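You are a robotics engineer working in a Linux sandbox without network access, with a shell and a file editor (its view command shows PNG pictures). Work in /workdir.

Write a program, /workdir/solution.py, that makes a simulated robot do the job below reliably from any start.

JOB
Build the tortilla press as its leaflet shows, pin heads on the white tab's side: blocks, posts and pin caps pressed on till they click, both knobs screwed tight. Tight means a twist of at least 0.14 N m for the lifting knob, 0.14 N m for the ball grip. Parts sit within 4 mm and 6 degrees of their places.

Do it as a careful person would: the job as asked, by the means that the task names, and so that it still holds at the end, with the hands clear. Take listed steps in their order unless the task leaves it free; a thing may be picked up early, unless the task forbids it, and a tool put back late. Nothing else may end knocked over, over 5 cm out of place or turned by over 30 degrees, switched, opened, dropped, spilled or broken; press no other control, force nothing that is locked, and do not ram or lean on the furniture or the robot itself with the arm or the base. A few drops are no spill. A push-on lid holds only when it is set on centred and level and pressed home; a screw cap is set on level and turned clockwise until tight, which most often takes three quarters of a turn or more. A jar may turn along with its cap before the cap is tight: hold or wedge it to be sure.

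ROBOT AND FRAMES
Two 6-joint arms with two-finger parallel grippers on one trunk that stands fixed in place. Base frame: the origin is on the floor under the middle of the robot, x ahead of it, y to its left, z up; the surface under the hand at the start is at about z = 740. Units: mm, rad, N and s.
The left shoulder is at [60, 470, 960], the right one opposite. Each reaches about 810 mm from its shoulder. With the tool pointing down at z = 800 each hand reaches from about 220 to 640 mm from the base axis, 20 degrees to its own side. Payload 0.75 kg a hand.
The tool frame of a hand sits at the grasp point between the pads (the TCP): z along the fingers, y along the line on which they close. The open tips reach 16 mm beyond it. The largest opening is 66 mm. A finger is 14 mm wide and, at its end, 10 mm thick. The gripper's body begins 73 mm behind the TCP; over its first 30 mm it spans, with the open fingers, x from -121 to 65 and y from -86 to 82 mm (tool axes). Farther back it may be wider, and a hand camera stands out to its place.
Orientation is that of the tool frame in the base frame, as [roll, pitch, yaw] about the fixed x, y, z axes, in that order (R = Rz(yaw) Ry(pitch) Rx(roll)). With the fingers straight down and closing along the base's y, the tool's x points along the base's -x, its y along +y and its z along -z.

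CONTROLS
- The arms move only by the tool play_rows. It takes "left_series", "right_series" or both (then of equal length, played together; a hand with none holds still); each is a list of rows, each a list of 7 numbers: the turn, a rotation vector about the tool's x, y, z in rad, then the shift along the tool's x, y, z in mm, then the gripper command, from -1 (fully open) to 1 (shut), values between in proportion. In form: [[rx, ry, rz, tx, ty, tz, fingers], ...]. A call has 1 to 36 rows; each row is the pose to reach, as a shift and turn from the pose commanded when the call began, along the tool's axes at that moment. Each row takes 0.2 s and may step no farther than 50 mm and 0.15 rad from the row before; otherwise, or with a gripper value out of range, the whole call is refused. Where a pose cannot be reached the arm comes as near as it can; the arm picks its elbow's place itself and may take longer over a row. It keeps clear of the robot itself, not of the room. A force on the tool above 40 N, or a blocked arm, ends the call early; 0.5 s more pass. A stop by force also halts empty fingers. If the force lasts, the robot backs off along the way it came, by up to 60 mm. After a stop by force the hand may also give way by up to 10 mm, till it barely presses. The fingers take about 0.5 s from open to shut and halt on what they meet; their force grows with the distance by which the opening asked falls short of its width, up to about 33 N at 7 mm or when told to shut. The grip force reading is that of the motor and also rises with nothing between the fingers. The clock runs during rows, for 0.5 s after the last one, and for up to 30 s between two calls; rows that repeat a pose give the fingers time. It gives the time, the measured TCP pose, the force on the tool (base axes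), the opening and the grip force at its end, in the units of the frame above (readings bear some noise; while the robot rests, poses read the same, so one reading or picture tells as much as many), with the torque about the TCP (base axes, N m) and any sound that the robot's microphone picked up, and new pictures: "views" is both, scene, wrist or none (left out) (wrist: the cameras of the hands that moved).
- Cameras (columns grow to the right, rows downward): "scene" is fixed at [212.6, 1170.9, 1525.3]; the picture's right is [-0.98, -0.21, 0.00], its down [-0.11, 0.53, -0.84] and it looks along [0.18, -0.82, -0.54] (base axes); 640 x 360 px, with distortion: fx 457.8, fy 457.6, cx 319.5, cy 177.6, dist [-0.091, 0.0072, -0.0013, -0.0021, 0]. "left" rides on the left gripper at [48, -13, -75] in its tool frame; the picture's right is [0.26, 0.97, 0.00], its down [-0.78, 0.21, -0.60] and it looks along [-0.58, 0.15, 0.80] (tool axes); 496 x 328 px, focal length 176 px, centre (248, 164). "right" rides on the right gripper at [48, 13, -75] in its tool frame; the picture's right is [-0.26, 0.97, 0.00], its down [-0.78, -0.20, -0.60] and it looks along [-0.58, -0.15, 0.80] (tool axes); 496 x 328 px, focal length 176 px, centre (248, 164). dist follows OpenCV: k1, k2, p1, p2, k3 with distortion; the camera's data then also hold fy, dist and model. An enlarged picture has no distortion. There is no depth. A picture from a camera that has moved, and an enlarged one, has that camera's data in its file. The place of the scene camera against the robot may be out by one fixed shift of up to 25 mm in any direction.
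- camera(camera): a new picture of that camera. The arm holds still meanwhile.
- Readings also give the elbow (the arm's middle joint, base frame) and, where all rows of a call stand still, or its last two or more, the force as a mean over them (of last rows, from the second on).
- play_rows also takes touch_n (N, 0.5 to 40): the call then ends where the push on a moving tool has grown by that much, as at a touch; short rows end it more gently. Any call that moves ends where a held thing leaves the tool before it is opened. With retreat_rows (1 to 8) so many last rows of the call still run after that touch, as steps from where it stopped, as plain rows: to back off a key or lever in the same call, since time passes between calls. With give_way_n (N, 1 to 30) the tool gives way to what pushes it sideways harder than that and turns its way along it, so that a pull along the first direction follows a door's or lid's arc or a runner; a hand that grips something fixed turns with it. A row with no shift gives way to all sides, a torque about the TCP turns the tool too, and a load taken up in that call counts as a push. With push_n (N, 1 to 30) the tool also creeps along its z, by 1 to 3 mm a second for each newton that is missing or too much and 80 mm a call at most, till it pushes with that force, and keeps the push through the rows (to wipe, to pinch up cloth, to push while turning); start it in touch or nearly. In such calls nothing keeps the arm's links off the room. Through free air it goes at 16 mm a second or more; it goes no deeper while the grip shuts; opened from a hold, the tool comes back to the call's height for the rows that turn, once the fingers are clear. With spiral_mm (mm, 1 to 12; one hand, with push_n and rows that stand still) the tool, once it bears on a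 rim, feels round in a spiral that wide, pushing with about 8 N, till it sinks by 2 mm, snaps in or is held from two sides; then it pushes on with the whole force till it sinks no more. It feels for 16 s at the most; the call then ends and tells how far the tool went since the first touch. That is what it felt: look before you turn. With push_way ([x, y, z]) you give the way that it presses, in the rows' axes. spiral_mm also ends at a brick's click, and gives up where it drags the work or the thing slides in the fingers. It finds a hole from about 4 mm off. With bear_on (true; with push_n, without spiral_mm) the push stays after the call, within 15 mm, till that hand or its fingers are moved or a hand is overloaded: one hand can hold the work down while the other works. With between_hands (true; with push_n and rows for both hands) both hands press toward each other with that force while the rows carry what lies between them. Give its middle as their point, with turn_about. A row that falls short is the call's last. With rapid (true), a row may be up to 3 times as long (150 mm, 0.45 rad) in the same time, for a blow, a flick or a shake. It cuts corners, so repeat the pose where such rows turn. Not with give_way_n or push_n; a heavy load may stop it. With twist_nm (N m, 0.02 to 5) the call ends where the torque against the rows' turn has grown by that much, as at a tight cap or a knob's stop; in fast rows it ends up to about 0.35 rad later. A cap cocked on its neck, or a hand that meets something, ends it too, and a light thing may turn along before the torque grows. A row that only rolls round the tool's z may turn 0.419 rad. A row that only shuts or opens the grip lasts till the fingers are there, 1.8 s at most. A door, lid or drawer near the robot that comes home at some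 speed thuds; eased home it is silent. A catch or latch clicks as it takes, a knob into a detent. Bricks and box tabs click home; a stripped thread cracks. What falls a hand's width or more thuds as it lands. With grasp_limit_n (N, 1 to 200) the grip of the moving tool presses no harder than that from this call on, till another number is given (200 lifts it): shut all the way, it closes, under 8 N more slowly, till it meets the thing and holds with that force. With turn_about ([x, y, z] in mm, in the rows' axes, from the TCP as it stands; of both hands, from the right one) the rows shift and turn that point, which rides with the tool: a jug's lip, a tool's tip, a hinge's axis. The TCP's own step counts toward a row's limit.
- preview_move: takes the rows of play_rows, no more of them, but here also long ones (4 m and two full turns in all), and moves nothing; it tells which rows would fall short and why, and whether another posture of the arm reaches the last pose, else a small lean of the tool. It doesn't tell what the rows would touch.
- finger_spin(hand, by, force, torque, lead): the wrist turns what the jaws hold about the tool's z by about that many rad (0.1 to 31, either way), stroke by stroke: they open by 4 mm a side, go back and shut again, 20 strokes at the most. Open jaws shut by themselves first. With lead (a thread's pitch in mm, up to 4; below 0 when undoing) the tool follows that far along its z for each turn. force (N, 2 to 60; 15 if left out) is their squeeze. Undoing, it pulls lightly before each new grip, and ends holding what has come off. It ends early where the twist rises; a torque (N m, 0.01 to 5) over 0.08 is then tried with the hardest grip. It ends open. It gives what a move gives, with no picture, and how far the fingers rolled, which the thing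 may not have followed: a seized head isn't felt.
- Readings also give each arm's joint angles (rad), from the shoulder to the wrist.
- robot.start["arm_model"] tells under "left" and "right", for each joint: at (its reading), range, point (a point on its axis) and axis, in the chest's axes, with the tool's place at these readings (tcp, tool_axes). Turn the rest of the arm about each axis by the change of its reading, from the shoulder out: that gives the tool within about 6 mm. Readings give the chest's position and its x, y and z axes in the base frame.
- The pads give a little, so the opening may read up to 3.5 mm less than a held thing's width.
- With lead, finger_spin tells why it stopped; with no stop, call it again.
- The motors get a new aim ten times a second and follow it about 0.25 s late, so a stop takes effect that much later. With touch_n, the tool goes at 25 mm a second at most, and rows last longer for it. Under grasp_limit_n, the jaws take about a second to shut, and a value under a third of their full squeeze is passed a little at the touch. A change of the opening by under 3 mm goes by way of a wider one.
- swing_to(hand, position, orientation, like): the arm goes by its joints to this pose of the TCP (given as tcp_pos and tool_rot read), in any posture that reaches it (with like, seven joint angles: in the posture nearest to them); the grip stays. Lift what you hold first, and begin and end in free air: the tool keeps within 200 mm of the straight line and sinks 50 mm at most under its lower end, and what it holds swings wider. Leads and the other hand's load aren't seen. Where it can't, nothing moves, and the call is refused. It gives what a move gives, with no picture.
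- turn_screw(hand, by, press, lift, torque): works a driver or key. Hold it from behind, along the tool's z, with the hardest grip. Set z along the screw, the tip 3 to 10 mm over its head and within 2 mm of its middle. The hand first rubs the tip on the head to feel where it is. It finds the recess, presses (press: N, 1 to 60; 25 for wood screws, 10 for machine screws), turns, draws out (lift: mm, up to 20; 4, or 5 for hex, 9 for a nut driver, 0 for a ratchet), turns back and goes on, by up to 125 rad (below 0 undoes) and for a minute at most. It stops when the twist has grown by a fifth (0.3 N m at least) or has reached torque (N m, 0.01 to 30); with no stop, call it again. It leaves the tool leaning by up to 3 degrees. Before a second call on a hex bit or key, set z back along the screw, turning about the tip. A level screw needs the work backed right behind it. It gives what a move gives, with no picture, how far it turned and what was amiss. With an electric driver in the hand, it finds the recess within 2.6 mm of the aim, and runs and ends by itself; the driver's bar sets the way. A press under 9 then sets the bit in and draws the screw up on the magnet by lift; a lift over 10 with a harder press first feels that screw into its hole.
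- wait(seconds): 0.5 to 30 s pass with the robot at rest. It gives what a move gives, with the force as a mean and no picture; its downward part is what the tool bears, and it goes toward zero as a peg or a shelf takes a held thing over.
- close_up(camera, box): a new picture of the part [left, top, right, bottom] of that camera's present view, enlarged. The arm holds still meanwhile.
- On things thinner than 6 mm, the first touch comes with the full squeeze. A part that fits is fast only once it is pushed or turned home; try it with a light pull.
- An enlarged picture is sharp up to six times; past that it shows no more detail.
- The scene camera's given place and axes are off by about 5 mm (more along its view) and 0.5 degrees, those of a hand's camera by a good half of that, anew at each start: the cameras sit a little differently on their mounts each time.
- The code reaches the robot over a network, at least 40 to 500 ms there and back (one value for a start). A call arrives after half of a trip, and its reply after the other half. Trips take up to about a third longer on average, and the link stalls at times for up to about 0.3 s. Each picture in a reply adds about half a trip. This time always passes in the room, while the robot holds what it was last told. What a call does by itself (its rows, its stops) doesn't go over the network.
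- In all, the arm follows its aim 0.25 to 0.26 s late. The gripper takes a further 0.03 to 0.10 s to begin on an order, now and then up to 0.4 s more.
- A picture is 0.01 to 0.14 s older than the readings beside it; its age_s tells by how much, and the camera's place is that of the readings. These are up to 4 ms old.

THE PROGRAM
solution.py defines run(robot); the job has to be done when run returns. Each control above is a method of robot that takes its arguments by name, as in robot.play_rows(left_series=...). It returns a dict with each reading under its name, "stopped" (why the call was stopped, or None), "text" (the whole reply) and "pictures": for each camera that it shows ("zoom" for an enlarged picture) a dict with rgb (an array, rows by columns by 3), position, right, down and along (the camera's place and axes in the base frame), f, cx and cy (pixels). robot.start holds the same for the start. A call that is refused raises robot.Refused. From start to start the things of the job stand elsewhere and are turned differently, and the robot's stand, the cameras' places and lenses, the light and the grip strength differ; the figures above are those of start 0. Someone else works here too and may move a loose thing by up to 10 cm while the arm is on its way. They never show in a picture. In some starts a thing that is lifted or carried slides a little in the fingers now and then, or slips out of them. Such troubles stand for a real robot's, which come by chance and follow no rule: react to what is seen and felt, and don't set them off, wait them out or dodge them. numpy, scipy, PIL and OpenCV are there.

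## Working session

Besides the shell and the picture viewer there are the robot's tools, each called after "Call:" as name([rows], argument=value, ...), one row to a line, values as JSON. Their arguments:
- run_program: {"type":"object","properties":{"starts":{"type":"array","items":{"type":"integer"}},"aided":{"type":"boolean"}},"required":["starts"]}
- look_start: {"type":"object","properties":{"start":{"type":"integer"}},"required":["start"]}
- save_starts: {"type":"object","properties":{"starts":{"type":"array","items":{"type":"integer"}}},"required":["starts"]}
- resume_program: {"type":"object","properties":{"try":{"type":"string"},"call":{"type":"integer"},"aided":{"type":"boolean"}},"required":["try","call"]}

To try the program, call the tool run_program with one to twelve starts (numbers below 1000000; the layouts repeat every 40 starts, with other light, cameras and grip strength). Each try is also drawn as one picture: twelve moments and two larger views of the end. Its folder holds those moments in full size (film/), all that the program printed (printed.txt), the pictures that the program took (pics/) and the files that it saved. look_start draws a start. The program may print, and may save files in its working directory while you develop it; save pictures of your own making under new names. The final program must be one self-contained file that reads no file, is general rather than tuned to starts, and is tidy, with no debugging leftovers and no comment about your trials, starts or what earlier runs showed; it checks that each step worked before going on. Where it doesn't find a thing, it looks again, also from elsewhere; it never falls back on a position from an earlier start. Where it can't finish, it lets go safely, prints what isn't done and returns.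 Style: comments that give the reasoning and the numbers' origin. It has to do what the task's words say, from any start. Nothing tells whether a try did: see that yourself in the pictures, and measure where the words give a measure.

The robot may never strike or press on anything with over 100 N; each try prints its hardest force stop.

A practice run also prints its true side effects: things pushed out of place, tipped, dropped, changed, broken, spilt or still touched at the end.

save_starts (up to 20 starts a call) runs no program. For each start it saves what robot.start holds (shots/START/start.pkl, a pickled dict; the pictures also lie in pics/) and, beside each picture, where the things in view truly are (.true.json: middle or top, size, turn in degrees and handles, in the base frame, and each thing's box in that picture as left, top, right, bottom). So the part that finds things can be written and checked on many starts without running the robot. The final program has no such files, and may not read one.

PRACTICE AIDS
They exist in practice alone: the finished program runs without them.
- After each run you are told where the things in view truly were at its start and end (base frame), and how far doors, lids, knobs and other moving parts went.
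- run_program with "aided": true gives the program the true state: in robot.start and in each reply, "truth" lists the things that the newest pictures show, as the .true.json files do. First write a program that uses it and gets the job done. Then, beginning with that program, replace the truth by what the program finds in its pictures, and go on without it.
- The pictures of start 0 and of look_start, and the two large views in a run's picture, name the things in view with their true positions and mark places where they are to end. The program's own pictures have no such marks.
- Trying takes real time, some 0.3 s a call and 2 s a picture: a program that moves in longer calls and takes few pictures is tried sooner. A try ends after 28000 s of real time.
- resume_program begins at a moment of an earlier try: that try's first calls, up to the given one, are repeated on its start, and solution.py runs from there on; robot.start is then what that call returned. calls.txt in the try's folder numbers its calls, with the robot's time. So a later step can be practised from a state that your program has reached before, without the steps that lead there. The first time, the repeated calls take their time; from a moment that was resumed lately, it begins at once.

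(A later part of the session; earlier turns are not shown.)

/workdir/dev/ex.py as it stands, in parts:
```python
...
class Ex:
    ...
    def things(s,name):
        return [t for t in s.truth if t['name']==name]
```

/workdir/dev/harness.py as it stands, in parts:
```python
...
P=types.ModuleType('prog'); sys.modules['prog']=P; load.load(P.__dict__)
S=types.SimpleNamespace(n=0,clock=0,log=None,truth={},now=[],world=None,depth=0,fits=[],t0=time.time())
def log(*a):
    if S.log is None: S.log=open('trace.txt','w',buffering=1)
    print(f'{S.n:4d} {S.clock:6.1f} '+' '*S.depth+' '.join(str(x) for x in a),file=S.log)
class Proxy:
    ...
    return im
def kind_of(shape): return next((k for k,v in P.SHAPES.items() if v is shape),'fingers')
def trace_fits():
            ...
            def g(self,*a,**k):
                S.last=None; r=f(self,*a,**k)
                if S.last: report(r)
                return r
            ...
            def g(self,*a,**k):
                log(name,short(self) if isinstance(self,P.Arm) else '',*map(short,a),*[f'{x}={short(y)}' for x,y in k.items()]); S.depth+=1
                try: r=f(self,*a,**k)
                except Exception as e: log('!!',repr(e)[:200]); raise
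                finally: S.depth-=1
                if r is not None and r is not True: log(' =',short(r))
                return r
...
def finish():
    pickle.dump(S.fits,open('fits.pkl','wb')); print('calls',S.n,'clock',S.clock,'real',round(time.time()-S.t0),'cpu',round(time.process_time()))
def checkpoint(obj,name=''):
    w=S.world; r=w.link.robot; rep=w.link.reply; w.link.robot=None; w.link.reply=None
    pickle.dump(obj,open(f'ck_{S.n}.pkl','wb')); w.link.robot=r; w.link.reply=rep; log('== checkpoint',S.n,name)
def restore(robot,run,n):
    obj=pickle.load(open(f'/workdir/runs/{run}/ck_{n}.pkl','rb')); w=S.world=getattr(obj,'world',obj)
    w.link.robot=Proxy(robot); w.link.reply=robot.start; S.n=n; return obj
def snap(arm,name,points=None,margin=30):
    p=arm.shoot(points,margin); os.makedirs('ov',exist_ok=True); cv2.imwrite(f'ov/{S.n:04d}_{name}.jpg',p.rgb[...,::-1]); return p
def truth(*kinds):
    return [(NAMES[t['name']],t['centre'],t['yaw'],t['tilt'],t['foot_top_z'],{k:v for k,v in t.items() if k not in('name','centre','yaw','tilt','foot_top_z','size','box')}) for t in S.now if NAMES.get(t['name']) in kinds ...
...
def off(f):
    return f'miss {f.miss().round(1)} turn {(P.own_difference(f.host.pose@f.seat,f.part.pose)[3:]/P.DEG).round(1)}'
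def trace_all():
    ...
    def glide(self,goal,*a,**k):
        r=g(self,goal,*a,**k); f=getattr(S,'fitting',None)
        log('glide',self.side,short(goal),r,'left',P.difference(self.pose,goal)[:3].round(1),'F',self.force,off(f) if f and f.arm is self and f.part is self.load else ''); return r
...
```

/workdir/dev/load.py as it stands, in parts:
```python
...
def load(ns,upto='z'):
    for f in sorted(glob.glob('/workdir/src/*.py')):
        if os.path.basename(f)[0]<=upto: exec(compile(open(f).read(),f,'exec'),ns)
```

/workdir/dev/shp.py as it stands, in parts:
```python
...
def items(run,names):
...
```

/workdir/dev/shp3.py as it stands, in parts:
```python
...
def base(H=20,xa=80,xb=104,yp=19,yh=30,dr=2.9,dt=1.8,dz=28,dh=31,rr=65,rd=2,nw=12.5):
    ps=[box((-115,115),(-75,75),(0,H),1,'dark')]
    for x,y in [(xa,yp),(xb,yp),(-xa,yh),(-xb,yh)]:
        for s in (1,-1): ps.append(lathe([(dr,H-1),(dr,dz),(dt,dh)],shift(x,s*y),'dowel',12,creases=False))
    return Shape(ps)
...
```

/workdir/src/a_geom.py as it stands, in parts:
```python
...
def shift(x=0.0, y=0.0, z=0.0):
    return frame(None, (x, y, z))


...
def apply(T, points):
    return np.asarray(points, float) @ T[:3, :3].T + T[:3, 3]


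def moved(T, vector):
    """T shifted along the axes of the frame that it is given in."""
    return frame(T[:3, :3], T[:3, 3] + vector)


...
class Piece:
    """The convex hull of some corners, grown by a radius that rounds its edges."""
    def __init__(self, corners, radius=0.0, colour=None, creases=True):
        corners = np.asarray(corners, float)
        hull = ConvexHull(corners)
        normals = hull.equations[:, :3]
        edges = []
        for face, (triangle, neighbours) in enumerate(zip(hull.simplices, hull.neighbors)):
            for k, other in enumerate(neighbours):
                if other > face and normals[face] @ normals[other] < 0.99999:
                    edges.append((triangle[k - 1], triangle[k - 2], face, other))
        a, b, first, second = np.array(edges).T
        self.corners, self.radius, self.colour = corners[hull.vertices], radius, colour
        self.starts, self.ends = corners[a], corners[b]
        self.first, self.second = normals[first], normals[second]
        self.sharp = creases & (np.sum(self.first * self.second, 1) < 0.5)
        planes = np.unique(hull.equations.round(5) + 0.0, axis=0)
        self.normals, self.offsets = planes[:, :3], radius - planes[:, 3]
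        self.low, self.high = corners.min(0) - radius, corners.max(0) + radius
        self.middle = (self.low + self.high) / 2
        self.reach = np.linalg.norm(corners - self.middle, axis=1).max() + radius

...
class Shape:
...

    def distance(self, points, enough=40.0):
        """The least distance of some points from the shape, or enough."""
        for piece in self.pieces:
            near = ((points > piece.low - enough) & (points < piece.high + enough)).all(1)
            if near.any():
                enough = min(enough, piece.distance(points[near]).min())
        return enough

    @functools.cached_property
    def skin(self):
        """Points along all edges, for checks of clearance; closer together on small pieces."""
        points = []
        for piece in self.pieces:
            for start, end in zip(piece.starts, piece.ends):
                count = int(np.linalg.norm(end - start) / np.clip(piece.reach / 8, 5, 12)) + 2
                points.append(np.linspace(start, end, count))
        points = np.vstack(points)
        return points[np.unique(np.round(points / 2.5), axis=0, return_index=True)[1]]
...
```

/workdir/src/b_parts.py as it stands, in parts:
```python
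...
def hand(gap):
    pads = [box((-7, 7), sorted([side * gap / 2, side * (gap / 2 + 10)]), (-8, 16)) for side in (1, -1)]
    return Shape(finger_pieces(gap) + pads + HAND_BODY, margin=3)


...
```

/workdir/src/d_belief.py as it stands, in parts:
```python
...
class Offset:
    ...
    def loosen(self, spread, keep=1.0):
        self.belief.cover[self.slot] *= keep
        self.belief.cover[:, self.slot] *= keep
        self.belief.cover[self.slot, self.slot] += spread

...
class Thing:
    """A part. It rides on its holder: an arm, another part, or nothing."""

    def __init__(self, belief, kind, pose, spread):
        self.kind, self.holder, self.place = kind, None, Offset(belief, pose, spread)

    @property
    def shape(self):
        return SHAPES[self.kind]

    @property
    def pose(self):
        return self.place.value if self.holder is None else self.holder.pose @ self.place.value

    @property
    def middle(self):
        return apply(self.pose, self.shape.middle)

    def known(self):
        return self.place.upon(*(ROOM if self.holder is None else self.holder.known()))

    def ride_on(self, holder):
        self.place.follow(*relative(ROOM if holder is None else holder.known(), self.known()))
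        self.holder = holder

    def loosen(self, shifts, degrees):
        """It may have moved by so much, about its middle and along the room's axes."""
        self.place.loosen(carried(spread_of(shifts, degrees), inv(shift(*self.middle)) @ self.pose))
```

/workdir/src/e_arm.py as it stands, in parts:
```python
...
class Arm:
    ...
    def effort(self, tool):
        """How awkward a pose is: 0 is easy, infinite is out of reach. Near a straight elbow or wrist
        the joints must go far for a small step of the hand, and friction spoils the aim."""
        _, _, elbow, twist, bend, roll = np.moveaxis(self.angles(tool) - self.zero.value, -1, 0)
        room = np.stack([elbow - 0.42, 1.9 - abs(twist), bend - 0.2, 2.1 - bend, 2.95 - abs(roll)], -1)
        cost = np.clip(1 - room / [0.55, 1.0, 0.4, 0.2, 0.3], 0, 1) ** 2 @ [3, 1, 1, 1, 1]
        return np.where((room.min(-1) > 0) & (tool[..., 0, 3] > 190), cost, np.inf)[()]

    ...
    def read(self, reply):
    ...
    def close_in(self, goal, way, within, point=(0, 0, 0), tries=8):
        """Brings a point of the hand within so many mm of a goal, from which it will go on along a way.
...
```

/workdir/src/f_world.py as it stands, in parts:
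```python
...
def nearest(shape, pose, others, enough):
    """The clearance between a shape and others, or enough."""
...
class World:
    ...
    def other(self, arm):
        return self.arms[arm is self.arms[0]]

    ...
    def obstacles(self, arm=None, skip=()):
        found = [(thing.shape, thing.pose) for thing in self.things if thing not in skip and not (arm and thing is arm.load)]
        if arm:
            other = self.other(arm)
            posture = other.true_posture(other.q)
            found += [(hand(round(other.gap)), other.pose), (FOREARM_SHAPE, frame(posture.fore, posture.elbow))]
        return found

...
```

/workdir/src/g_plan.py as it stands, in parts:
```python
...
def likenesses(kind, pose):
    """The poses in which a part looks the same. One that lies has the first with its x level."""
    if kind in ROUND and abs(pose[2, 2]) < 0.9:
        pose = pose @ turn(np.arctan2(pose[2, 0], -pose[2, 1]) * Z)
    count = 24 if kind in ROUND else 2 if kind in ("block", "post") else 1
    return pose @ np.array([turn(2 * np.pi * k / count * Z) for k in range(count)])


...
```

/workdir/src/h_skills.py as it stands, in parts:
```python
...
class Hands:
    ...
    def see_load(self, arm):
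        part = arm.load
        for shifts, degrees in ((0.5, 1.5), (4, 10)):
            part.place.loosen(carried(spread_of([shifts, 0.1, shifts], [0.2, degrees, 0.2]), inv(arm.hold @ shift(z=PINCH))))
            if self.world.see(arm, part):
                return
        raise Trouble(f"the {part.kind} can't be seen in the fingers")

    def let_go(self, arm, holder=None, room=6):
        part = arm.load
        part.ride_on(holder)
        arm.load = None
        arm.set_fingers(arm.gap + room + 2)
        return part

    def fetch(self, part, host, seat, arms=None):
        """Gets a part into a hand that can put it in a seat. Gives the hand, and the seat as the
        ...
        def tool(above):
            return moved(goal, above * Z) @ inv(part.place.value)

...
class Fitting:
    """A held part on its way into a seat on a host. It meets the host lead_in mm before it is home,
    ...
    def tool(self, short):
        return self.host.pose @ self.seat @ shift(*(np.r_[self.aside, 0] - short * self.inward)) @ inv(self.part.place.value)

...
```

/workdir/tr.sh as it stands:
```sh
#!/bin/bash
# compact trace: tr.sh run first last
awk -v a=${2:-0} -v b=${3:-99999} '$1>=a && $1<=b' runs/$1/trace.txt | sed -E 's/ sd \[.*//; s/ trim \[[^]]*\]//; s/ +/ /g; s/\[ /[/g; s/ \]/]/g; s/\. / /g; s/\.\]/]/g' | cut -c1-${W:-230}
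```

View /workdir/start0/pics/000_scene.png

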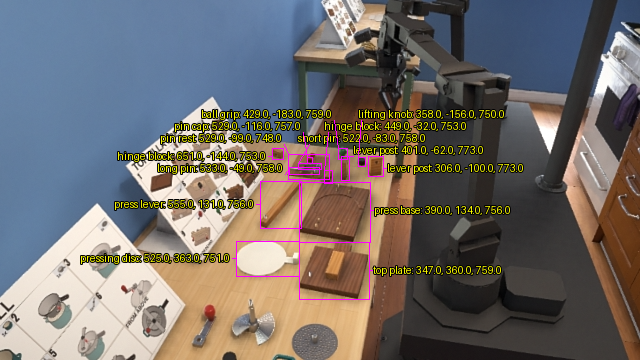

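```bash
cd /workdir && ls; ls runs | tail -30; ls runs/016_start14 runs/016_start18; cat mont.py; cat shots/14/pics/000_scene.true.json | head -c 2500
```

```text
dev
keep_011_1
keep_011_2
keep_012_2
layouts.py
mont.py
pics
runs
shots
solution.py
src
start0
tr.sh
v
002_start1
003_start1
004_start1
005_start1
006_start1
007_start1
007_start2
007_start3
008_start1
008_start2
009_start1
010_start1
011_start1
011_start2
012_start1
012_start2
012_start3
013_start18
014_start18
015_start18
016_start1
016_start14
016_start18
runs/016_start14:
calls.txt
ck_102.pkl
ck_127.pkl
ck_142.pkl
ck_154.pkl
ck_169.pkl
ck_181.pkl
ck_34.pkl
ck_78.pkl
film
film.png
fits.pkl
ov
pics
printed.txt
solution.py
trace.txt

runs/016_start18:
calls.txt
ck_120.pkl
ck_137.pkl
ck_149.pkl
ck_39.pkl
ck_66.pkl
ck_94.pkl
film
film.png
fits.pkl
ov
pics
printed.txt
solution.py
trace.txt
import sys
from PIL import Image, ImageDraw
def mont(files,out,cols=3,scale=1.0,labels=None):
    ims=[Image.open(f).convert('RGB') if isinstance(f,str) else Image.fromarray(f) for f in files]
    ims=[i.resize((int(i.width*scale),int(i.height*scale)),Image.LANCZOS) for i in ims]
    w=max(i.width for i in ims);h=max(i.height for i in ims)
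    rows=(len(ims)+cols-1)//cols
    M=Image.new('RGB',(w*cols,h*rows))
    for k,i in enumerate(ims):
        M.paste(i,(w*(k%cols),h*(k//cols)))
        l=labels[k] if labels else (files[k][-30:] if isinstance(files[k],str) else str(k))
        ImageDraw.Draw(M).text((w*(k%cols)+2,h*(k//cols)+2),l,fill=(255,255,0))
    M.save(out)
if __name__=='__main__':
    mont(sys.argv[4:],sys.argv[1],int(sys.argv[2]),float(sys.argv[3]))
{"time_s": 0.0, "things": [{"name": "press base", "centre": [353.0, 224.0, 756.0], "size": [230.0, 150.0, 32.0], "yaw": -85.0, "tilt": 0, "foot_top_z": [740.0, 772.0], "box": [217, 180, 340, 298]}, {"name": "pressing disc", "centre": [549.0, 440.0, 751.0], "size": [128.0, 160.0, 22.0], "yaw": -90.0, "tilt": 0, "foot_top_z": [740.0, 762.0], "box": [122, 210, 137, 248]}, {"name": "top plate", "centre": [374.0, 466.0, 759.0], "size": [170.0, 140.0, 38.0], "yaw": -95.0, "tilt": 0, "foot_top_z": [740.0, 778.0], "box": [142, 247, 233, 324]}, {"name": "press lever", "centre": [560.0, 212.0, 756.0], "size": [225.0, 20.0, 32.0], "yaw": -93.0, "tilt": 0, "foot_top_z": [740.0, 772.0], "box": [191, 140, 274, 197]}, {"name": "long pin", "centre": [497.0, 58.0, 758.0], "size": [17.0, 17.0, 98.0], "yaw": 92.0, "tilt": 90, "foot_top_z": [748.0, 768.0], "box": [286, 134, 315, 165]}, {"name": "short pin", "centre": [487.0, 23.0, 758.0], "size": [17.0, 17.0, 76.0], "yaw": 92.0, "tilt": 90, "foot_top_z": [748.0, 768.0], "box": [303, 132, 327, 157]}, {"name": "hinge block", "centre": [413.0, -104.0, 753.0], "size": [40.0, 16.0, 26.0], "yaw": -174.0, "tilt": 0, "foot_top_z": [740.0, 766.0], "box": [365, 132, 381, 148]}, {"name": "hinge block", "centre": [498.0, 157.0, 753.0], "size": [40.0, 16.0, 26.0], "yaw": -147.0, "tilt": 0, "foot_top_z": [740.0, 766.0], "box": [257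, 165, 275, 179]}, {"name": "lever post", "centre": [499.0, 278.0, 773.0], "size": [40.0, 16.0, 65.0], "yaw": 94.0, "tilt": 0, "foot_top_z": [740.0, 805.0], "box": [209, 186, 232, 211]}, {"name": "lever post", "centre": [376.0, -4.0, 773.0], "size": [40.0, 16.0, 65.0], "yaw": -84.0, "tilt": 0, "foot_top_z": [740.0, 805.0], "box": [343, 155, 361, 181]}, {"name": "pin cap", "centre": [496.0, -10.0, 757.0], "size": [16.0, 16.0, 15.0], "yaw": 92.0, "tilt": 90, "foot_top_z": [749.0, 765.0], "box": [318, 130, 327, 139]}, {"name": "pin cap", "centre": [497.0, -44.0, 757.0], "size": [16.0, 16.0, 15.0], "yaw": 92.0, "tilt": 90, "foot_top_z": [749.0, 765.0], "box": [328, 123, 337, 131]}, {"name": "lifting knob", "centre": [290.0, -77.0, 750.0], "size": [25.0, 25.0, 20.0], "yaw": -76.0, "tilt": 0, "foot_top_z": [740.0, 760.0], "box": [392, 175, 404, 187]}, {"name": "ball grip", "centre": [589.0, -65.0, 759.0], "size": [30.0, 30.0, 39.0], "yaw": -16.0, "tilt": 0, "foot_top_z": [740.0, 779.0], "box": [311, 89, 322, 103]}, {"name": "pin rest", "centre": [495.0, 7.0, 748.0], "size": [136.0, 110.0, 17.0], "yaw": -88.0, "tilt": 0
```

```bash
cd /workdir && grep -h "END" runs/016_start14/trace.txt runs/016_start18/trace.txt runs/016_start1/trace.txt | cut -c1-260; ./tr.sh 016_start14 154 181; ./tr.sh 016_start18 149 170
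```

```text
  33   51.9 END block miss [-0.1  0.1  0.8] turn [ 0.1 -0.3  0.5] [('base', [353.0, 224.0, 756.0], -85.0, 0, [740.0, 772.0], {}), ('block', [413.0, -104.0, 753.0], -174.0, 0, [740.0, 766.0], {}), ('block', [374.0, 318.0, 775.0], -84.0, 0, [762.0, 788.0], {})]
  77  128.4 END block miss [ 0.3 -0.   0.4] turn [-0.1  0.2  0.3] [('base', [353.0, 224.0, 756.0], -85.0, 0, [740.0, 772.0], {}), ('block', [314.0, 313.0, 775.0], 96.0, 0, [762.0, 788.0], {}), ('block', [374.0, 318.0, 775.0], -84.0, 0, [762.0, 788.0], {})]
 101  166.6 END post miss [0.  0.  1.3] turn [ 0.2 -0.3 -0.1] [('base', [353.0, 224.0, 756.0], -85.0, 0, [740.0, 772.0], {}), ('post', [381.0, 134.0, 795.0], -85.0, 0, [762.0, 827.0], {}), ('post', [376.0, -4.0, 773.0], -84.0, 0, [740.0, 805.0], {})]
 126  201.7 END post miss [-0.2  0.2  0.9] turn [ 0.1 -0.  -0.2] [('base', [353.0, 224.0, 756.0], -85.0, 0, [740.0, 772.0], {}), ('post', [380.0, 134.0, 795.0], -85.0, 0, [762.0, 827.0], {}), ('post', [343.0, 130.0, 795.0], -85.0, 0, [762.0, 827.0], {})]
 153  237.4 END disc miss [-0.1 -2.1 -0.6] turn [-0.  -0.1 -0.8] [('base', [353.0, 224.0, 756.0], -85.0, 0, [740.0, 772.0], {}), ('disc', [334.0, 222.0, 770.0], -85.0, 0, [759.0, 781.0], {})]
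 180  272.2 END plate miss [-1.1 -1.1 -1.6] turn [-0.2  0.3 -0.1] [('base', [353.0, 224.0, 756.0], -85.0, 0, [740.0, 772.0], {}), ('plate', [350.0, 241.0, 783.0], -85.0, 0, [764.0, 802.0], {})]
  38   65.9 END block miss [ 0.1 -0.   0.3] turn [-0.7 -0.1  0. ] [('base', [421.0, 276.0, 756.0], -90.0, 0, [740.0, 772.0], {}), ('block', [450.0, 368.0, 775.0], 90.0, 0, [762.0, 788.0], {}), ('block', [417.0, 73.0, 753.0], -34.0, 0, [740.0, 766.0], {})]
  65  109.2 END block miss [-0.3 -0.2  0. ] turn [0.1 0.1 0.3] [('base', [421.0, 276.0, 756.0], -90.0, 0, [740.0, 772.0], {}), ('block', [450.0, 368.0, 775.0], 90.0, 0, [762.0, 788.0], {}), ('block', [390.0, 368.0, 775.0], -89.0, 0, [762.0, 788.0], {})]
  93  156.2 END post miss [0.1 0.9 0.9] turn [-0.2  0.1  0. ] [('base', [421.0, 276.0, 756.0], -89.0, 0, [740.0, 772.0], {}), ('post', [441.0, 184.0, 795.0], 91.0, 0, [762.0, 827.0], {}), ('post', [428.0, -38.0, 773.0], 109.0, 0, [740.0, 805.0], {})]
 119  198.9 END post miss [0.  0.4 0.9] turn [ 0.3  0.3 -0.4] [('base', [421.0, 276.0, 756.0], -89.0, 0, [740.0, 772.0], {}), ('post', [441.0, 184.0, 795.0], 91.0, 0, [762.0, 827.0], {}), ('post', [403.0, 184.0, 795.0], 91.0, 0, [762.0, 827.0], {})]
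 148  245.2 END disc miss [-1.1 -1.6 -1.2] turn [ 0.4 -0.   1.2] [('base', [421.0, 276.0, 756.0], -89.0, 0, [740.0, 772.0], {}), ('disc', [403.0, 276.0, 770.0], -88.0, 0, [759.0, 781.0], {})]
  53   90.3 END block miss [ 0.2 -0.8  0.5] turn [-0.7 -0.4  0.5] [('base', [401.0, 105.0, 756.0], -91.0, 0, [740.0, 772.0], {}), ('block', [669.0, -144.0, 753.0], -136.0, 0, [740.0, 766.0], {}), ('block', [433.0, 196.0, 775.0], 89.0, 0, [762.0, 788.0], {})]
 104  182.0 END block miss [-0.1 -0.1  0.1] turn [ 0.6 -0.1  0.2] [('base', [401.0, 105.0, 756.0], -91.0, 0, [740.0, 772.0], {}), ('block', [373.0, 198.0, 775.0], -91.0, 0, [762.0, 788.0], {}), ('block', [433.0, 196.0, 775.0], 89.0, 0, [762.0, 788.0], {})]
 169  279.0 END post miss [-0.4 -0.2  0.8] turn [-0.1  0.1  0.4] [('base', [401.0, 105.0, 756.0], -91.0, 0, [740.0, 772.0], {}), ('post', [418.0, 13.0, 795.0], 89.0, 0, [762.0, 827.0], {}), ('post', [310.0, -58.0, 748.0], 16.0, 90, [740.0, 756.0], {})]
 154 237.4 == checkpoint 154 done 5
 154 237.4 fetch plate10 base8 [0.5 0 22]z[0 0 1]
 154 237.4 plan plate10 left width 30 0.0/0 > 0.0/0 [352.8 222.4 763.9]z[-0 -0 1] True cpu 0.2
 154 237.4 pick plate10 Hold
 154 237.4 travel left [372.9 453.6 834]z[0 0 -1]
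 156 241.3 fit plate ok sup 0.82 sur 1.6 n 304 d [1.5 -0.6 -1.5] [-0.1 0 0]
 157 244.1 close_in left [372.6 452.4 796.1]z[-0 0 -1] True 0.8/-0.7/0.4 [0.4 -0.7 0.7] F [0.9 -1.1 3.6]
 158 244.1 fit plate ok sup 0.83 sur 0.9 n 328 d [-0.1 0.2 -0.2] [-0.1 0.1 0.1]
 159 246.9 close_in left [372.6 452.4 796.1]z[-0 0 -1] True 0.3/-1.1/0.2 [-0.3 -0.1 1.1] F [0.3 0.2 2.4]
 160 248.5 glide left [372.6 452.4 778.7]z[-0 0 -1] True left [0.7 -0.8 0.6] F [1.1 0.6 3] 
 161 249.7 fingers left 0 gap 29.6
 162 251.6 glide left [372.1 453.2 808.1]z[-0 0 -1] True left [-2.3 -0.1 -2] F [1.3 0.4 -9.4] 
 163 251.6 fit plate ok sup 0.75 sur 0.4 n 289 d [0 0 0.3] [0 -0 -0.1]
 163 251.6 = [-4.4 1.4 7.3]z[0 -0.01 -1]
 163 251.6 = (left [0.5 0 22]z[-0 -0 1])
 163 251.6 line_up Fitting
 163 251.6 travel left [352.4 226.8 857]z[0 0 -1]
 165 255.4 fit base ok sup 0.88 sur 0.1 n 12 d [-0 0.1 0] [0 0 -0]
 166 255.4 fit plate ok sup 0.79 sur 0.7 n 294 d [-0.1 -0.1 0.1] [-0.1 0.1 -0]
 167 258.4 > play_rows {} heard: pop
 167 258.4 close_in left [352.4 226.8 831]z[0 0 -1] True 0.4/2.2/0.3 [-0.3 -0.1 -2.2] F [-3.7 3.2 -0.9]
 168 258.4 fit base ok sup 0.93 sur 0.0 n 14 d [-0 0 0] [0 0 -0]
 169 258.4 fit plate ok sup 0.75 sur 0.4 n 295 d [0.1 0 -0] [0.1 -0.1 0]
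 169 258.4 == checkpoint 169 lined up
 170 258.4 enter Fitting 10
 172 264.1 close_in left [352.5 226.8 829]z[0 0 -1] True 2.0/1.8/0.6 0.5/0.4/0.2 [-0.4 -0.3 -0.4] F [0.8 -0.9 0.4]
 173 265.9 glide left [352.5 226.9 816]z[0 0 -1] True left [0.6 -0.4 0.5] F [-0.3 0.7 -0.1] miss [-0.4 -0.7 13.5] turn [-0.2 0 -0]
 174 265.9 fit plate ok sup 0.71 sur 1.1 n 296 d [0.2 -0 0.4] [0.1 -0.6 0]
 175 268.2 glide left [352.6 226.8 800.6]z[-0 0.01 -1] True left [0.5 -0.7 -1.2] F [-1 1.6 4.2] miss [-0.8 -0.2 0.4] turn [-0 0.1 -0.2]
 176 268.2 fit plate ok sup 0.72 sur 1.1 n 294 d [-0.2 0 -0.4] [-0.1 0.6 -0]
 176 268.2 miss [-1.3 -0.9 0.4] turn [-0.1 0.7 -0.1]
 176 268.2 let_go left base8
 177 269.9 fingers left 37.6 gap 37.6
 177 269.9 = plate10
 178 272.2 glide left [351.7 227.6 850.9]z[-0 0.02 -1] True left [0.4 -0.2 2.4] F [0.4 0.3 -5.4] 
 179 272.2 fit base ok sup 0.98 sur 0.1 n 35 d [0.1 0.1 0] [0 -0 0]
 180 272.2 fit plate ok sup 0.72 sur 1.4 n 302 d [0.3 -0 -1.4] [-0.1 -0.5 0]
 180 272.2 END plate miss [-1.1 -1.1 -1.6] turn [-0.2 0.3 -0.1] [('base', [353.0, 224.0, 756.0], -85.0, 0, [740.0, 772.0], {}), ('plate', [350.0, 241.0, 783.0], -85.0, 0, [764.0, 802.0], {})]
 181 272.2 == checkpoint 181 done 6
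 149 245.2 == checkpoint 149 done 5
 149 245.2 fetch plate10 base8 [0.5 0 22]z[0 0 1]
 149 245.2 plan plate10 left width 30 0.0/0 > 0.0/0 [419.3 275.6 764.2]z[0 -0 1] True cpu 0.3
 149 245.2 pick plate10 Hold
 149 245.2 travel left [429.4 532 834]z[0 0 -1]
 151 250.2 fit plate ok sup 0.74 sur 2.3 n 304 d [1.5 3 -1.7] [0 -0.2 0.4]
 152 253.3 close_in left [427.8 533.5 796.1]z[0 0 -1] True 1.6/-0.4/0.4 [-1.5 -0.5 0.4] F [1.9 -1.5 2.9]
 153 253.3 fit plate ok sup 0.75 sur 1.2 n 323 d [0.4 0 -0.5] [0.1 0 0.1]
 155 258.8 close_in left [427.7 533.6 796]z[0 0 -1] True 1.4/0.3/0.2 0.3/0.0/0.2 [-0.2 0.2 -0] F [0.1 -0.5 2.5]
 156 260.6 glide left [427.7 533.6 778.7]z[0 0 -1] True left [1.3 -0.8 1.1] F [1.7 -0.8 3.1] 
 157 262.0 fingers left 0 gap 29.6
 158 264.0 glide left [426.6 534.4 807.4]z[-0.01 0 -1] True left [-3.4 -1.2 -0.9] F [1.4 -0.5 -8.9] 
 159 264.0 fit plate ok sup 0.73 sur 0.8 n 284 d [0.2 -0.1 -0.6] [-0.3 -0.1 0]
 159 264.0 = [-7 0.6 8.6]z[0 -0 -1]
 159 264.0 = (left [0.5 -0 22]z[0 -0 1])
 159 264.0 line_up Fitting
 159 264.0 travel left [419.3 278.9 857.7]z[0.01 0 -1]
 161 271.7 fit base FAIL sup 0.00 sur 0.0 n 2 d [0 0 0] [0 0 0]
 161 271.7 !! Trouble('the base is not where it was')
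```

```bash
cd /workdir && python3 - <<'E'
import re
p='src/a_geom.py'; s=open(p).read()
s=s.replace('''        self.corners, self.radius, self.colour = corners[hull.vertices], radius, colour
''','''        self.corners, self.radius, self.colour, self.creases = corners[hull.vertices], radius, colour, creases
''')
s=s.replace('''    def distance(self, points, enough=40.0):
        """The least distance of some points from the shape, or enough."""''','''    def joined(self, other, pose):
        """This shape with another one fixed to it."""
        pieces = [Piece(apply(pose, piece.corners), piece.radius, piece.colour, piece.creases) for piece in other.pieces]
        lines = [(apply(pose, points), pose[:3, :3] @ normal) for points, normal in other.lines]
        return Shape(self.pieces + pieces, self.lines + lines)

    def distance(self, points, enough=40.0):
        """The least distance of some points from the shape, or enough."""''')
open(p,'w').write(s)
p='src/d_belief.py'; s=open(p).read()
s=s.replace('''    @property
    def shape(self):''','''    @functools.cached_property
    def shape(self):''')
open(p,'w').write(s)
p='dev/harness.py'; s=open(p).read()
s=s.replace("""def kind_of(shape): return next((k for k,v in P.SHAPES.items() if v is shape),'fingers')""","""def kind_of(shape): return next((k for k,v in P.SHAPES.items() if v is shape),None) or next((t.kind for t in S.world.things if t.shape is shape),'fingers')""")
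open(p,'w').write(s)
E
cat > solution.py <<'E'
import sys; sys.path.insert(0,'/workdir/dev')
from harness import *
from prog import *
RESUME=('016_start18',149)
def run(robot):
    trace_all()
    H=restore(robot,*RESUME); w=H.world
    L,R=w.arms; base=w.all('base')[0]
    if H.done==5:
        for t in w.all('block')+w.all('post'):
            v=t.place.value; seat=shift(np.sign(v[0,3])*92,np.sign(v[1,3])*(30 if t.kind=='block' else 19),20)
            base.shape=base.shape.joined(t.shape,seat); w.things.remove(t)
    def loose(kind): return min([t for t in w.all(kind) if t.holder is None],key=lambda t:np.linalg.norm(t.middle-base.middle))
    def leave(f,holder,room=6):
        H.let_go(f.arm,holder,room); f.arm.glide(moved(f.arm.pose,50*Z)); f.part.loosen(1,1.5); base.loosen([1,1,.1],[.1,.1,.5]); w.see(f.arm,base); w.see(f.arm,f.part); log('END',f.part.kind,off(f),truth(f.part.kind,'base')); snap(f.arm,'end')
    def plate():
        arm,seat=H.fetch(loose('plate'),base,shift(.5,0,22)); f=Fitting(arm,base,seat,24,(-92,0,0))
        f.aside=np.array([-14.,0]); H.go(arm,f.tool(75)); w.see(arm,base); H.see_load(arm)
        arm.close_in(f.tool(31),f.way,2); w.see(arm,base); H.see_load(arm); snap(arm,'lined')
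        f.aside=np.array([-1.5,0]); arm.glide(f.tool(27),15); w.see(arm,base);  H.see_load(arm); log(off(f))
        arm.glide(f.tool(12),20); H.see_load(arm); log(off(f)); f.aside=np.zeros(2)
        arm.glide(f.tool(-1),20); H.see_load(arm); log(off(f)); leave(f,base)
    def pin(kind,seat):
        n=PIN_LENGTH[kind]; part=loose(kind)
        GRIPS[kind]=[g for g in GRIPS[kind] if g.pose[2,0]<0]
        arm,seat2=H.fetch(part,base,seat@shift(z=-6)); seat2=seat2@shift(z=6)
        f=Fitting(arm,base,seat2,n,(0,0,n),Z); snap(arm,'held')
        H.go(arm,moved(f.tool(n+8),25*Z)); w.see(arm,base); H.see_load(arm)
        arm.close_in(f.tool(n+8),f.way,2,f.nose); w.see(arm,base); H.see_load(arm); snap(arm,'lined'); checkpoint(H,'pin lined')
        arm.close_in(f.tool(n+3),f.way,.8,f.nose,tries=4); w.see(arm,base); H.see_load(arm); log(off(f))
        for s in (n-8,n-22,n-45,n-62,6):
            arm.glide(f.tool(s),20); H.see_load(arm); log(off(f),truth(kind,'plate'))
        checkpoint(H,'pin in')
        leave(f,base,2)
    steps=[(plate,),(pin,'long pin',shift(-92,-38,32)@ACROSS)]
    try:
        for f,*a in steps[H.done-5:]:
            f(*a); H.done+=1; checkpoint(H,f'done {H.done}')
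    except Exception: traceback.print_exc()
    finally: finish()
E
```

```text
(no output)
```

Call:
resume_program(try="016_start18", call=149, aided=true)

```text
start 18: the program ran to its end; ended at 290 s after 30 calls; force stops 0; side effects: none; picture: runs/017_start18/film.png
truly, at the start (base frame, mm): press base middle [421.0, 276.0, 756.0], turned -90.0 degrees; pressing disc middle [655.0, 534.0, 751.0], turned 179.0 degrees; top plate middle [426.0, 520.0, 759.0], turned 74.0 degrees; press lever middle [582.0, 285.0, 756.0], turned -81.0 degrees; long pin middle [579.0, 91.0, 758.0], turned 90.0 degrees; short pin middle [568.0, 57.0, 758.0], turned 90.0 degrees; hinge block middle [355.0, 109.0, 753.0], turned 80.0 degrees; hinge block middle [417.0, 73.0, 753.0], turned -34.0 degrees; lever post middle [645.0, 151.0, 773.0], turned 105.0 degrees; lever post middle [428.0, -38.0, 773.0], turned 109.0 degrees; pin cap middle [575.0, 23.0, 757.0], turned 90.0 degrees; pin cap middle [575.0, -11.0, 757.0], turned 90.0 degrees; lifting knob middle [347.0, -2.0, 750.0], turned -109.0 degrees; ball grip middle [644.0, -74.0, 759.0], turned -27.0 degrees; pin rest middle [575.0, 40.0, 748.0], turned -90.0 degrees
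truly, at the end (base frame, mm): press base middle [421.0, 276.0, 756.0], turned -90.0 degrees; pressing disc middle [406.0, 274.0, 773.0], turned -88.0 degrees; top plate middle [424.0, 287.0, 797.0], turned -90.0 degrees; press lever middle [582.0, 285.0, 756.0], turned -81.0 degrees; long pin middle [579.0, 91.0, 758.0], turned 90.0 degrees; short pin middle [568.0, 57.0, 758.0], turned 90.0 degrees; hinge block middle [451.0, 368.0, 775.0], turned 90.0 degrees; hinge block middle [391.0, 368.0, 775.0], turned -89.0 degrees; lever post middle [441.0, 184.0, 796.0], turned 90.0 degrees; lever post middle [403.0, 184.0, 795.0], turned 90.0 degrees; lifting knob middle [347.0, -2.0, 750.0], turned -109.0 degrees; ball grip middle [644.0, -74.0, 759.0], turned -27.0 degrees; pin rest middle [575.0, 40.0, 748.0], turned -90.0 degrees; tortilla press leaflet middle [814.0, 217.0, 873.0], turned -95.0 degrees
Traceback (most recent call last):
  File "solution.py", line 38, in run
    f(*a); H.done+=1; checkpoint(H,f'done {H.done}')
    ~^^^^
  File "solution.py", line 26, in pin
    arm,seat2=H.fetch(part,base,seat@shift(z=-6)); seat2=seat2@shift(z=6)
              ~~~~~~~^^^^^^^^^^^^^^^^^^^^^^^^^^^^
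  File "/workdir/dev/harness.py", line 71, in g
    try: r=f(self,*a,**k)
           ~^^^^^^^^^^^^^
  File "/workdir/src/h_skills.py", line 60, in fetch
    take, put, direct = self.planner.plan(part, likenesses(part.kind, host.pose @ seat), arms or self.world.arms)
                        ~~~~~~~~~~~~~~~~~^^^^^^^^^^^^^^^^^^^^^^^^^^^^^^^^^^^^^^^^^^^^^^^^^^^^^^^^^^^^^^^^^^^^^^^^
  File "/workdir/dev/harness.py", line 137, in plan
    t=time.process_time(); r=pl(self,part,*a,**k); lean=lambda h:round(np.arccos(-(h.pose@h.grip.pose)[2,2])/P.DEG)
                             ~~^^^^^^^^^^^^^^^^^^
  File "/workdir/src/g_plan.py", line 102, in plan
    raise Trouble(f"no hand can take the {part.kind} to its place")
prog.Trouble: no hand can take the long pin to its place
calls 179 clock 287.5 real 368 cpu 8
```

```bash
cd /workdir && W=330 ./tr.sh 017_start18 159 190; ls runs/017_start18/ov
```

```text
 160 264.6 fit base ok sup 0.82 sur 1.4 n 19 d [0.9 0.7 0.5] [0.2 -0.1 -0.3]
 161 264.6 fit plate ok sup 0.66 sur 1.1 n 294 d [0.1 0 0.1] [-0.1 -0 0.1]
 163 270.8 close_in left [419.2 292.5 834.5]z[0.01 0 -1] True 2.2/1.9/0.6 1.5/0.7/0.4 [1.5 0.1 -0.7] F [-3.2 2.3 -1.2]
 164 270.8 fit base ok sup 0.84 sur 1.2 n 92 d [0.6 0.7 -0] [0 -0.1 -0.1]
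 165 270.8 fit plate ok sup 0.64 sur 0.9 n 294 d [0.1 0.1 -0.1] [-0 -0.1 0.1]
 167 274.8 glide left [419.5 279.8 830.5]z[0.01 0 -1] True left [-1.7 1.3 -2.7] F [-3.5 1.5 -1.5] miss [-0 2.1 29.3] turn [0.4 -0.3 -0.2]
 168 274.8 fit base ok sup 0.79 sur 0.6 n 77 d [0.1 0.2 -0.2] [0 -0.1 -0.1]
 169 274.8 fit plate ok sup 0.66 sur 0.3 n 293 d [-0 0 -0.1] [0 0 -0]
 169 274.8 miss [0.9 2.8 29.6] turn [0.3 -0.2 -0.1]
 170 278.4 glide left [419.6 279.8 815.6]z[0.01 0 -1] True left [-0.7 3.7 -3.1] F [-2.4 0.5 2] miss [2.3 2.2 14.9] turn [0.3 -0.1 -0.8]
 171 278.4 fit plate ok sup 0.63 sur 4.4 n 288 d [-2.8 0.3 -0.2] [0.2 5.5 0.3]
 171 278.4 miss [0 2.5 23.1] turn [0.6 5.4 -0.4]
 172 281.4 glide left [419.5 279.2 802.6]z[0 -0.09 -1] True left [-2 4.3 -9.2] F [-0.7 -1.2 15.6] miss [4.4 3.4 8] turn [0.9 -0.2 -0.6]
 173 281.4 fit plate FAIL sup 0.65 sur 7.2 n 252 d [-5.1 -0.1 0.3] [-0.3 9.8 0.4]
 174 281.4 fit plate ok sup 0.72 sur 3.0 n 218 d [-5.4 0 0.3] [-0.4 10.3 0.7]
 174 281.4 miss [1.1 3.2 24.4] turn [0.6 10 0.1]
 174 281.4 let_go left base8 6
 175 285.1 fingers left 37.7 gap 37.6
 175 285.1 = plate10
 176 287.5 glide left [421.5 274.5 862]z[0.02 -0.1 -0.99] True left [0.3 0.2 1.8] F [0.1 -0.9 -5.1] 
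 177 287.5 fit base ok sup 0.82 sur 1.7 n 128 d [-1.1 0.4 0.7] [-0 0.4 -0.3]
 178 287.5 fit plate ok sup 0.75 sur 1.2 n 297 d [0.4 -1.3 0.4] [0.4 -0.3 -0.2]
 178 287.5 END plate miss [1.6 2.6 23.3] turn [1 9.5 -0.2] [('base', [421.0, 276.0, 756.0], -90.0, 0, [740.0, 772.0], {}), ('plate', [424.0, 287.0, 797.0], -90.0, 10, [762.0, 831.0], {})]
 179 287.5 == checkpoint 179 done 6
 179 287.5 fetch long pin12 base8 [-92 -44 32]z[0 1 0]
 179 287.5 !! Trouble('no hand can take the long pin to its place')
0151_plate.jpg
0153_plate.jpg
0158_plate.jpg
0160_base.jpg
0161_plate.jpg
0164_base.jpg
0165_plate.jpg
0166_lined.jpg
0168_base.jpg
0169_plate.jpg
0171_plate.jpg
0173_plate.jpg
0174_plate.jpg
0177_base.jpg
0178_plate.jpg
0179_end.jpg
```

```bash
cd /workdir && cat > dev/t1.py <<'E'
import sys; sys.path.insert(0,'/workdir/dev')
from harness import *
from prog import *
H=pickle.load(open('runs/016_start14/ck_181.pkl','rb')); w=S.world=H.world; base=w.all('base')[0]; L,R=w.arms
for kind,seat in (('long pin',shift(-92,-38,32)@ACROSS),('short pin',shift(92,-27,70)@ACROSS),('cap',shift(-92,39,32)@ACROSS),('cap',shift(92,28,70)@ACROSS)):
  part=w.all(kind)[0]; ob=w.obstacles(skip=[part])
  for g in GRIPS[kind]:
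    T=likenesses(kind,part.pose)[0]@g.pose
    out=[]
    for back in (0,3,6,10):
        s=base.pose@seat@shift(z=-back if kind!='cap' else back)
        t=likenesses(kind,s)[0]@g.pose
        out.append(round(nearest(hand(round(g.width+4)),t,ob,9),1))
    print(kind,'x.z',g.pose[2,0].round(2),'z.z',g.pose[2,2].round(2),'take',round(nearest(hand(round(g.opening)),T,ob,9),1),np.round([a.effort(T) for a in w.arms],1),'put',out,np.round([a.effort(t) for a in w.arms],1))
E
python3 dev/t1.py
```

```text
long pin x.z 1.0 z.z 0.0 take 2.5 [0.1 inf] put [np.float64(-2.9), np.float64(-0.5), np.float64(2.2), np.float64(2.2)] [ 0. inf]
long pin x.z 0.98 z.z -0.21 take 2.7 [2.4 inf] put [np.float64(-4.2), np.float64(-2.6), np.float64(0.2), np.float64(2.0)] [ 0. inf]
long pin x.z 0.91 z.z -0.41 take 3.1 [inf inf] put [np.float64(-6.3), np.float64(-4.2), np.float64(-2.9), np.float64(-0.6)] [0.2 inf]
long pin x.z 0.83 z.z -0.56 take 2.2 [inf inf] put [np.float64(-8.0), np.float64(-5.0), np.float64(-4.5), np.float64(-2.9)] [0.4 inf]
long pin x.z 0.74 z.z -0.67 take 1.0 [inf inf] put [np.float64(-7.8), np.float64(-6.1), np.float64(-6.8), np.float64(-5.4)] [0.5 inf]
long pin x.z 0.98 z.z 0.21 take 2.6 [ 0. inf] put [np.float64(-1.1), np.float64(1.9), np.float64(2.2), np.float64(2.2)] [0.3 inf]
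long pin x.z 0.91 z.z 0.41 take -5.4 [ 0. inf] put [np.float64(-1.8), np.float64(1.2), np.float64(2.2), np.float64(2.2)] [0.5 inf]
long pin x.z 0.83 z.z 0.56 take -10.7 [0.  0.9] put [np.float64(-2.0), np.float64(1.0), np.float64(1.1), np.float64(1.1)] [0.6 inf]
long pin x.z -1.0 z.z 0.0 take 3.6 [0.1 inf] put [np.float64(0.2), np.float64(1.3), np.float64(2.2), np.float64(2.2)] [ 0. inf]
long pin x.z -0.98 z.z 0.21 take 3.6 [ 0. inf] put [np.float64(-0.1), np.float64(2.2), np.float64(2.2), np.float64(2.2)] [0.3 inf]
long pin x.z -0.91 z.z 0.41 take -5.4 [ 0. inf] put [np.float64(-0.9), np.float64(2.1), np.float64(2.2), np.float64(2.2)] [0.5 inf]
long pin x.z -0.83 z.z 0.56 take -10.7 [0.  0.9] put [np.float64(-1.2), np.float64(0.6), np.float64(0.5), np.float64(2.2)] [0.6 inf]
long pin x.z -0.74 z.z 0.67 take -15.9 [0.  0.3] put [np.float64(-1.2), np.float64(0.0), np.float64(0.6), np.float64(2.2)] [1.4 inf]
long pin x.z -0.98 z.z -0.21 take 3.6 [2.4 inf] put [np.float64(-2.3), np.float64(0.2), np.float64(1.2), np.float64(2.2)] [ 0. inf]
long pin x.z -0.91 z.z -0.41 take 3.6 [inf inf] put [np.float64(-3.3), np.float64(-2.6), np.float64(-1.3), np.float64(1.4)] [ 0. inf]
long pin x.z -0.83 z.z -0.56 take 3.6 [inf inf] put [np.float64(-4.5), np.float64(-4.0), np.float64(-3.2), np.float64(-1.4)] [ 0. inf]
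short pin x.z 1.0 z.z 0.0 take 2.7 [1.7 inf] put [np.float64(-3.3), np.float64(-0.3), np.float64(1.5), np.float64(5.2)] [ 0. inf]
short pin x.z 0.98 z.z -0.21 take 3.0 [inf inf] put [np.float64(-5.5), np.float64(-2.9), np.float64(-0.3), np.float64(2.2)] [ 0. inf]
short pin x.z 0.91 z.z -0.41 take 3.3 [inf inf] put [np.float64(-7.0), np.float64(-4.0), np.float64(-3.6), np.float64(-0.4)] [ 0. inf]
short pin x.z 0.83 z.z -0.56 take 2.2 [inf inf] put [np.float64(-7.7), np.float64(-5.7), np.float64(-5.7), np.float64(-3.7)] [ 0. inf]
short pin x.z 0.74 z.z -0.67 take 1.1 [inf inf] put [np.float64(-7.9), np.float64(-6.2), np.float64(-6.9), np.float64(-5.8)] [ 0. inf]
short pin x.z 0.98 z.z 0.21 take 2.8 [0.1 2.8] put [np.float64(-0.9), np.float64(2.1), np.float64(5.1), 9] [ 0. inf]
short pin x.z 0.91 z.z 0.41 take 2.1 [0.  0.2] put [np.float64(-1.6), np.float64(1.4), np.float64(4.4), np.float64(8.1)] [ 0. inf]
short pin x.z 0.83 z.z 0.56 take 2.8 [0. 0.] put [np.float64(-1.8), np.float64(1.2), np.float64(4.2), np.float64(7.5)] [0.  2.9]
short pin x.z -1.0 z.z 0.0 take 3.6 [1.7 inf] put [np.float64(-0.2), np.float64(1.4), np.float64(3.8), np.float64(6.5)] [ 0. inf]
short pin x.z -0.98 z.z 0.21 take 3.6 [0.1 2.8] put [np.float64(0.0), np.float64(3.0), np.float64(6.0), 9] [ 0. inf]
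short pin x.z -0.91 z.z 0.41 take 2.8 [0.  0.2] put [np.float64(-0.7), np.float64(2.3), np.float64(5.3), np.float64(8.1)] [ 0. inf]
short pin x.z -0.83 z.z 0.56 take 2.8 [0. 0.] put [np.float64(-1.0), np.float64(2.0), np.float64(4.8), np.float64(7.5)] [0.  2.9]
short pin x.z -0.74 z.z 0.67 take 3.6 [0. 0.] put [np.float64(-1.1), np.float64(1.9), np.float64(4.9), np.float64(8.6)] [0.1 1.4]
short pin x.z -0.98 z.z -0.21 take 3.6 [inf inf] put [np.float64(-2.9), np.float64(-1.3), np.float64(1.4), np.float64(3.2)] [ 0. inf]
short pin x.z -0.91 z.z -0.41 take 3.6 [inf inf] put [np.float64(-3.6), np.float64(-3.5), np.float64(-1.3), np.float64(0.0)] [ 0. inf]
short pin x.z -0.83 z.z -0.56 take 3.6 [inf inf] put [np.float64(-5.5), np.float64(-5.5), np.float64(-4.3), np.float64(-2.1)] [ 0. inf]
cap x.z 1.0 z.z 0.0 take -0.4 [inf inf] put [np.float64(2.1), np.float64(2.9), np.float64(2.9), np.float64(2.9)] [ 0. inf]
cap x.z 0.98 z.z -0.21 take 1.0 [inf inf] put [np.float64(1.7), np.float64(2.9), np.float64(2.9), np.float64(2.9)] [0.1 inf]
cap x.z 0.91 z.z -0.41 take 1.1 [inf inf] put [np.float64(0.9), np.float64(2.9), np.float64(2.9), np.float64(2.9)] [0.3 inf]
cap x.z 0.83 z.z -0.56 take 0.5 [inf inf] put [np.float64(0.6), np.float64(2.9), np.float64(2.9), np.float64(2.9)] [0.4 inf]
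cap x.z 0.74 z.z -0.67 take 0.5 [inf inf] put [np.float64(0.5), np.float64(1.6), np.float64(2.9), np.float64(2.9)] [0.5 inf]
cap x.z 0.98 z.z 0.21 take -0.1 [inf inf] put [np.float64(0.1), np.float64(1.6), np.float64(2.9), np.float64(2.9)] [0.1 inf]
cap x.z 0.91 z.z 0.41 take 1.5 [2.  0.2] put [np.float64(-1.7), np.float64(0.5), np.float64(0.9), np.float64(2.9)] [0.5 inf]
cap x.z 0.83 z.z 0.56 take 1.5 [0.4 0. ] put [np.float64(-2.6), np.float64(-1.8), np.float64(-1.0), np.float64(1.2)] [ 1. inf]
cap x.z -1.0 z.z 0.0 take -0.4 [inf inf] put [np.float64(-0.6), np.float64(1.4), np.float64(2.9), np.float64(2.9)] [ 0. inf]
cap x.z -0.98 z.z 0.21 take -0.1 [inf inf] put [np.float64(-2.3), np.float64(-0.8), np.float64(2.2), np.float64(2.9)] [0.1 inf]
cap x.z -0.91 z.z 0.41 take 1.1 [2.  0.2] put [np.float64(-3.6), np.float64(-2.4), np.float64(0.1), np.float64(1.2)] [0.5 inf]
cap x.z -0.83 z.z 0.56 take 0.9 [0.4 0. ] put [np.float64(-5.8), np.float64(-3.1), np.float64(-2.5), np.float64(-0.3)] [ 1. inf]
cap x.z -0.74 z.z 0.67 take 0.8 [0.1 0. ] put [np.float64(-6.4), np.float64(-4.2), np.float64(-4.2), np.float64(-2.4)] [inf inf]
cap x.z -0.98 z.z -0.21 take 1.0 [inf inf] put [np.float64(0.8), np.float64(2.9), np.float64(2.9), np.float64(2.9)] [ 0. inf]
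cap x.z -0.91 z.z -0.41 take 1.4 [inf inf] put [np.float64(0.1), np.float64(2.9), np.float64(2.9), np.float64(2.9)] [ 0. inf]
cap x.z -0.83 z.z -0.56 take 1.5 [inf inf] put [np.float64(-0.2), np.float64(2.8), np.float64(2.9), np.float64(2.9)] [ 0. inf]
cap x.z 1.0 z.z 0.0 take -0.4 [inf inf] put [np.float64(1.4), np.float64(3.4), np.float64(6.0), np.float64(8.5)] [ 0. inf]
cap x.z 0.98 z.z -0.21 take 1.0 [inf inf] put [np.float64(2.0), np.float64(5.0), np.float64(8.0), 9] [ 0. inf]
cap x.z 0.91 z.z -0.41 take 1.1 [inf inf] put [np.float64(1.2), np.float64(4.1), np.float64(6.8), 9] [ 0. inf]
cap x.z 0.83 z.z -0.56 take 0.5 [inf inf] put [np.float64(0.9), np.float64(3.9), np.float64(6.9), 9] [ 0. inf]
cap x.z 0.74 z.z -0.67 take 0.5 [inf inf] put [np.float64(0.9), np.float64(3.9), np.float64(6.1), np.float64(8.8)] [0.6 inf]
cap x.z 0.98 z.z 0.21 take -0.1 [inf inf] put [np.float64(0.1), np.float64(1.4), np.float64(3.3), np.float64(5.2)] [ 0. inf]
cap x.z 0.91 z.z 0.41 take 1.5 [2.  0.2] put [np.float64(-2.4), np.float64(-0.6), np.float64(0.8), np.float64(2.5)] [ 0. inf]
cap x.z 0.83 z.z 0.56 take 1.5 [0.4 0. ] put [np.float64(-3.1), np.float64(-2.8), np.float64(-1.0), np.float64(-0.1)] [ 0. inf]
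cap x.z -1.0 z.z 0.0 take -0.4 [inf inf] put [np.float64(-1.4), np.float64(1.6), np.float64(3.8), np.float64(7.5)] [ 0. inf]
cap x.z -0.98 z.z 0.21 take -0.1 [inf inf] put [np.float64(-3.1), np.float64(-0.5), np.float64(2.1), np.float64(4.2)] [ 0. inf]
cap x.z -0.91 z.z 0.41 take 1.1 [2.  0.2] put [np.float64(-5.0), np.float64(-2.9), np.float64(-0.5), np.float64(1.5)] [ 0. inf]
cap x.z -0.83 z.z 0.56 take 0.9 [0.4 0. ] put [np.float64(-5.9), np.float64(-3.3), np.float64(-3.3), np.float64(-0.5)] [ 0. inf]
cap x.z -0.74 z.z 0.67 take 0.8 [0.1 0. ] put [np.float64(-6.2), np.float64(-5.7), np.float64(-4.9), np.float64(-3.4)] [0.1 inf]
cap x.z -0.98 z.z -0.21 take 1.0 [inf inf] put [np.float64(1.0), np.float64(4.0), np.float64(7.0), 9] [ 0. inf]
cap x.z -0.91 z.z -0.41 take 1.4 [inf inf] put [np.float64(0.3), np.float64(3.3), np.float64(6.3), 9] [ 0. inf]
cap x.z -0.83 z.z -0.56 take 1.5 [inf inf] put [np.float64(0.1), np.float64(3.1), np.float64(6.1), 9] [ 0. inf]
```

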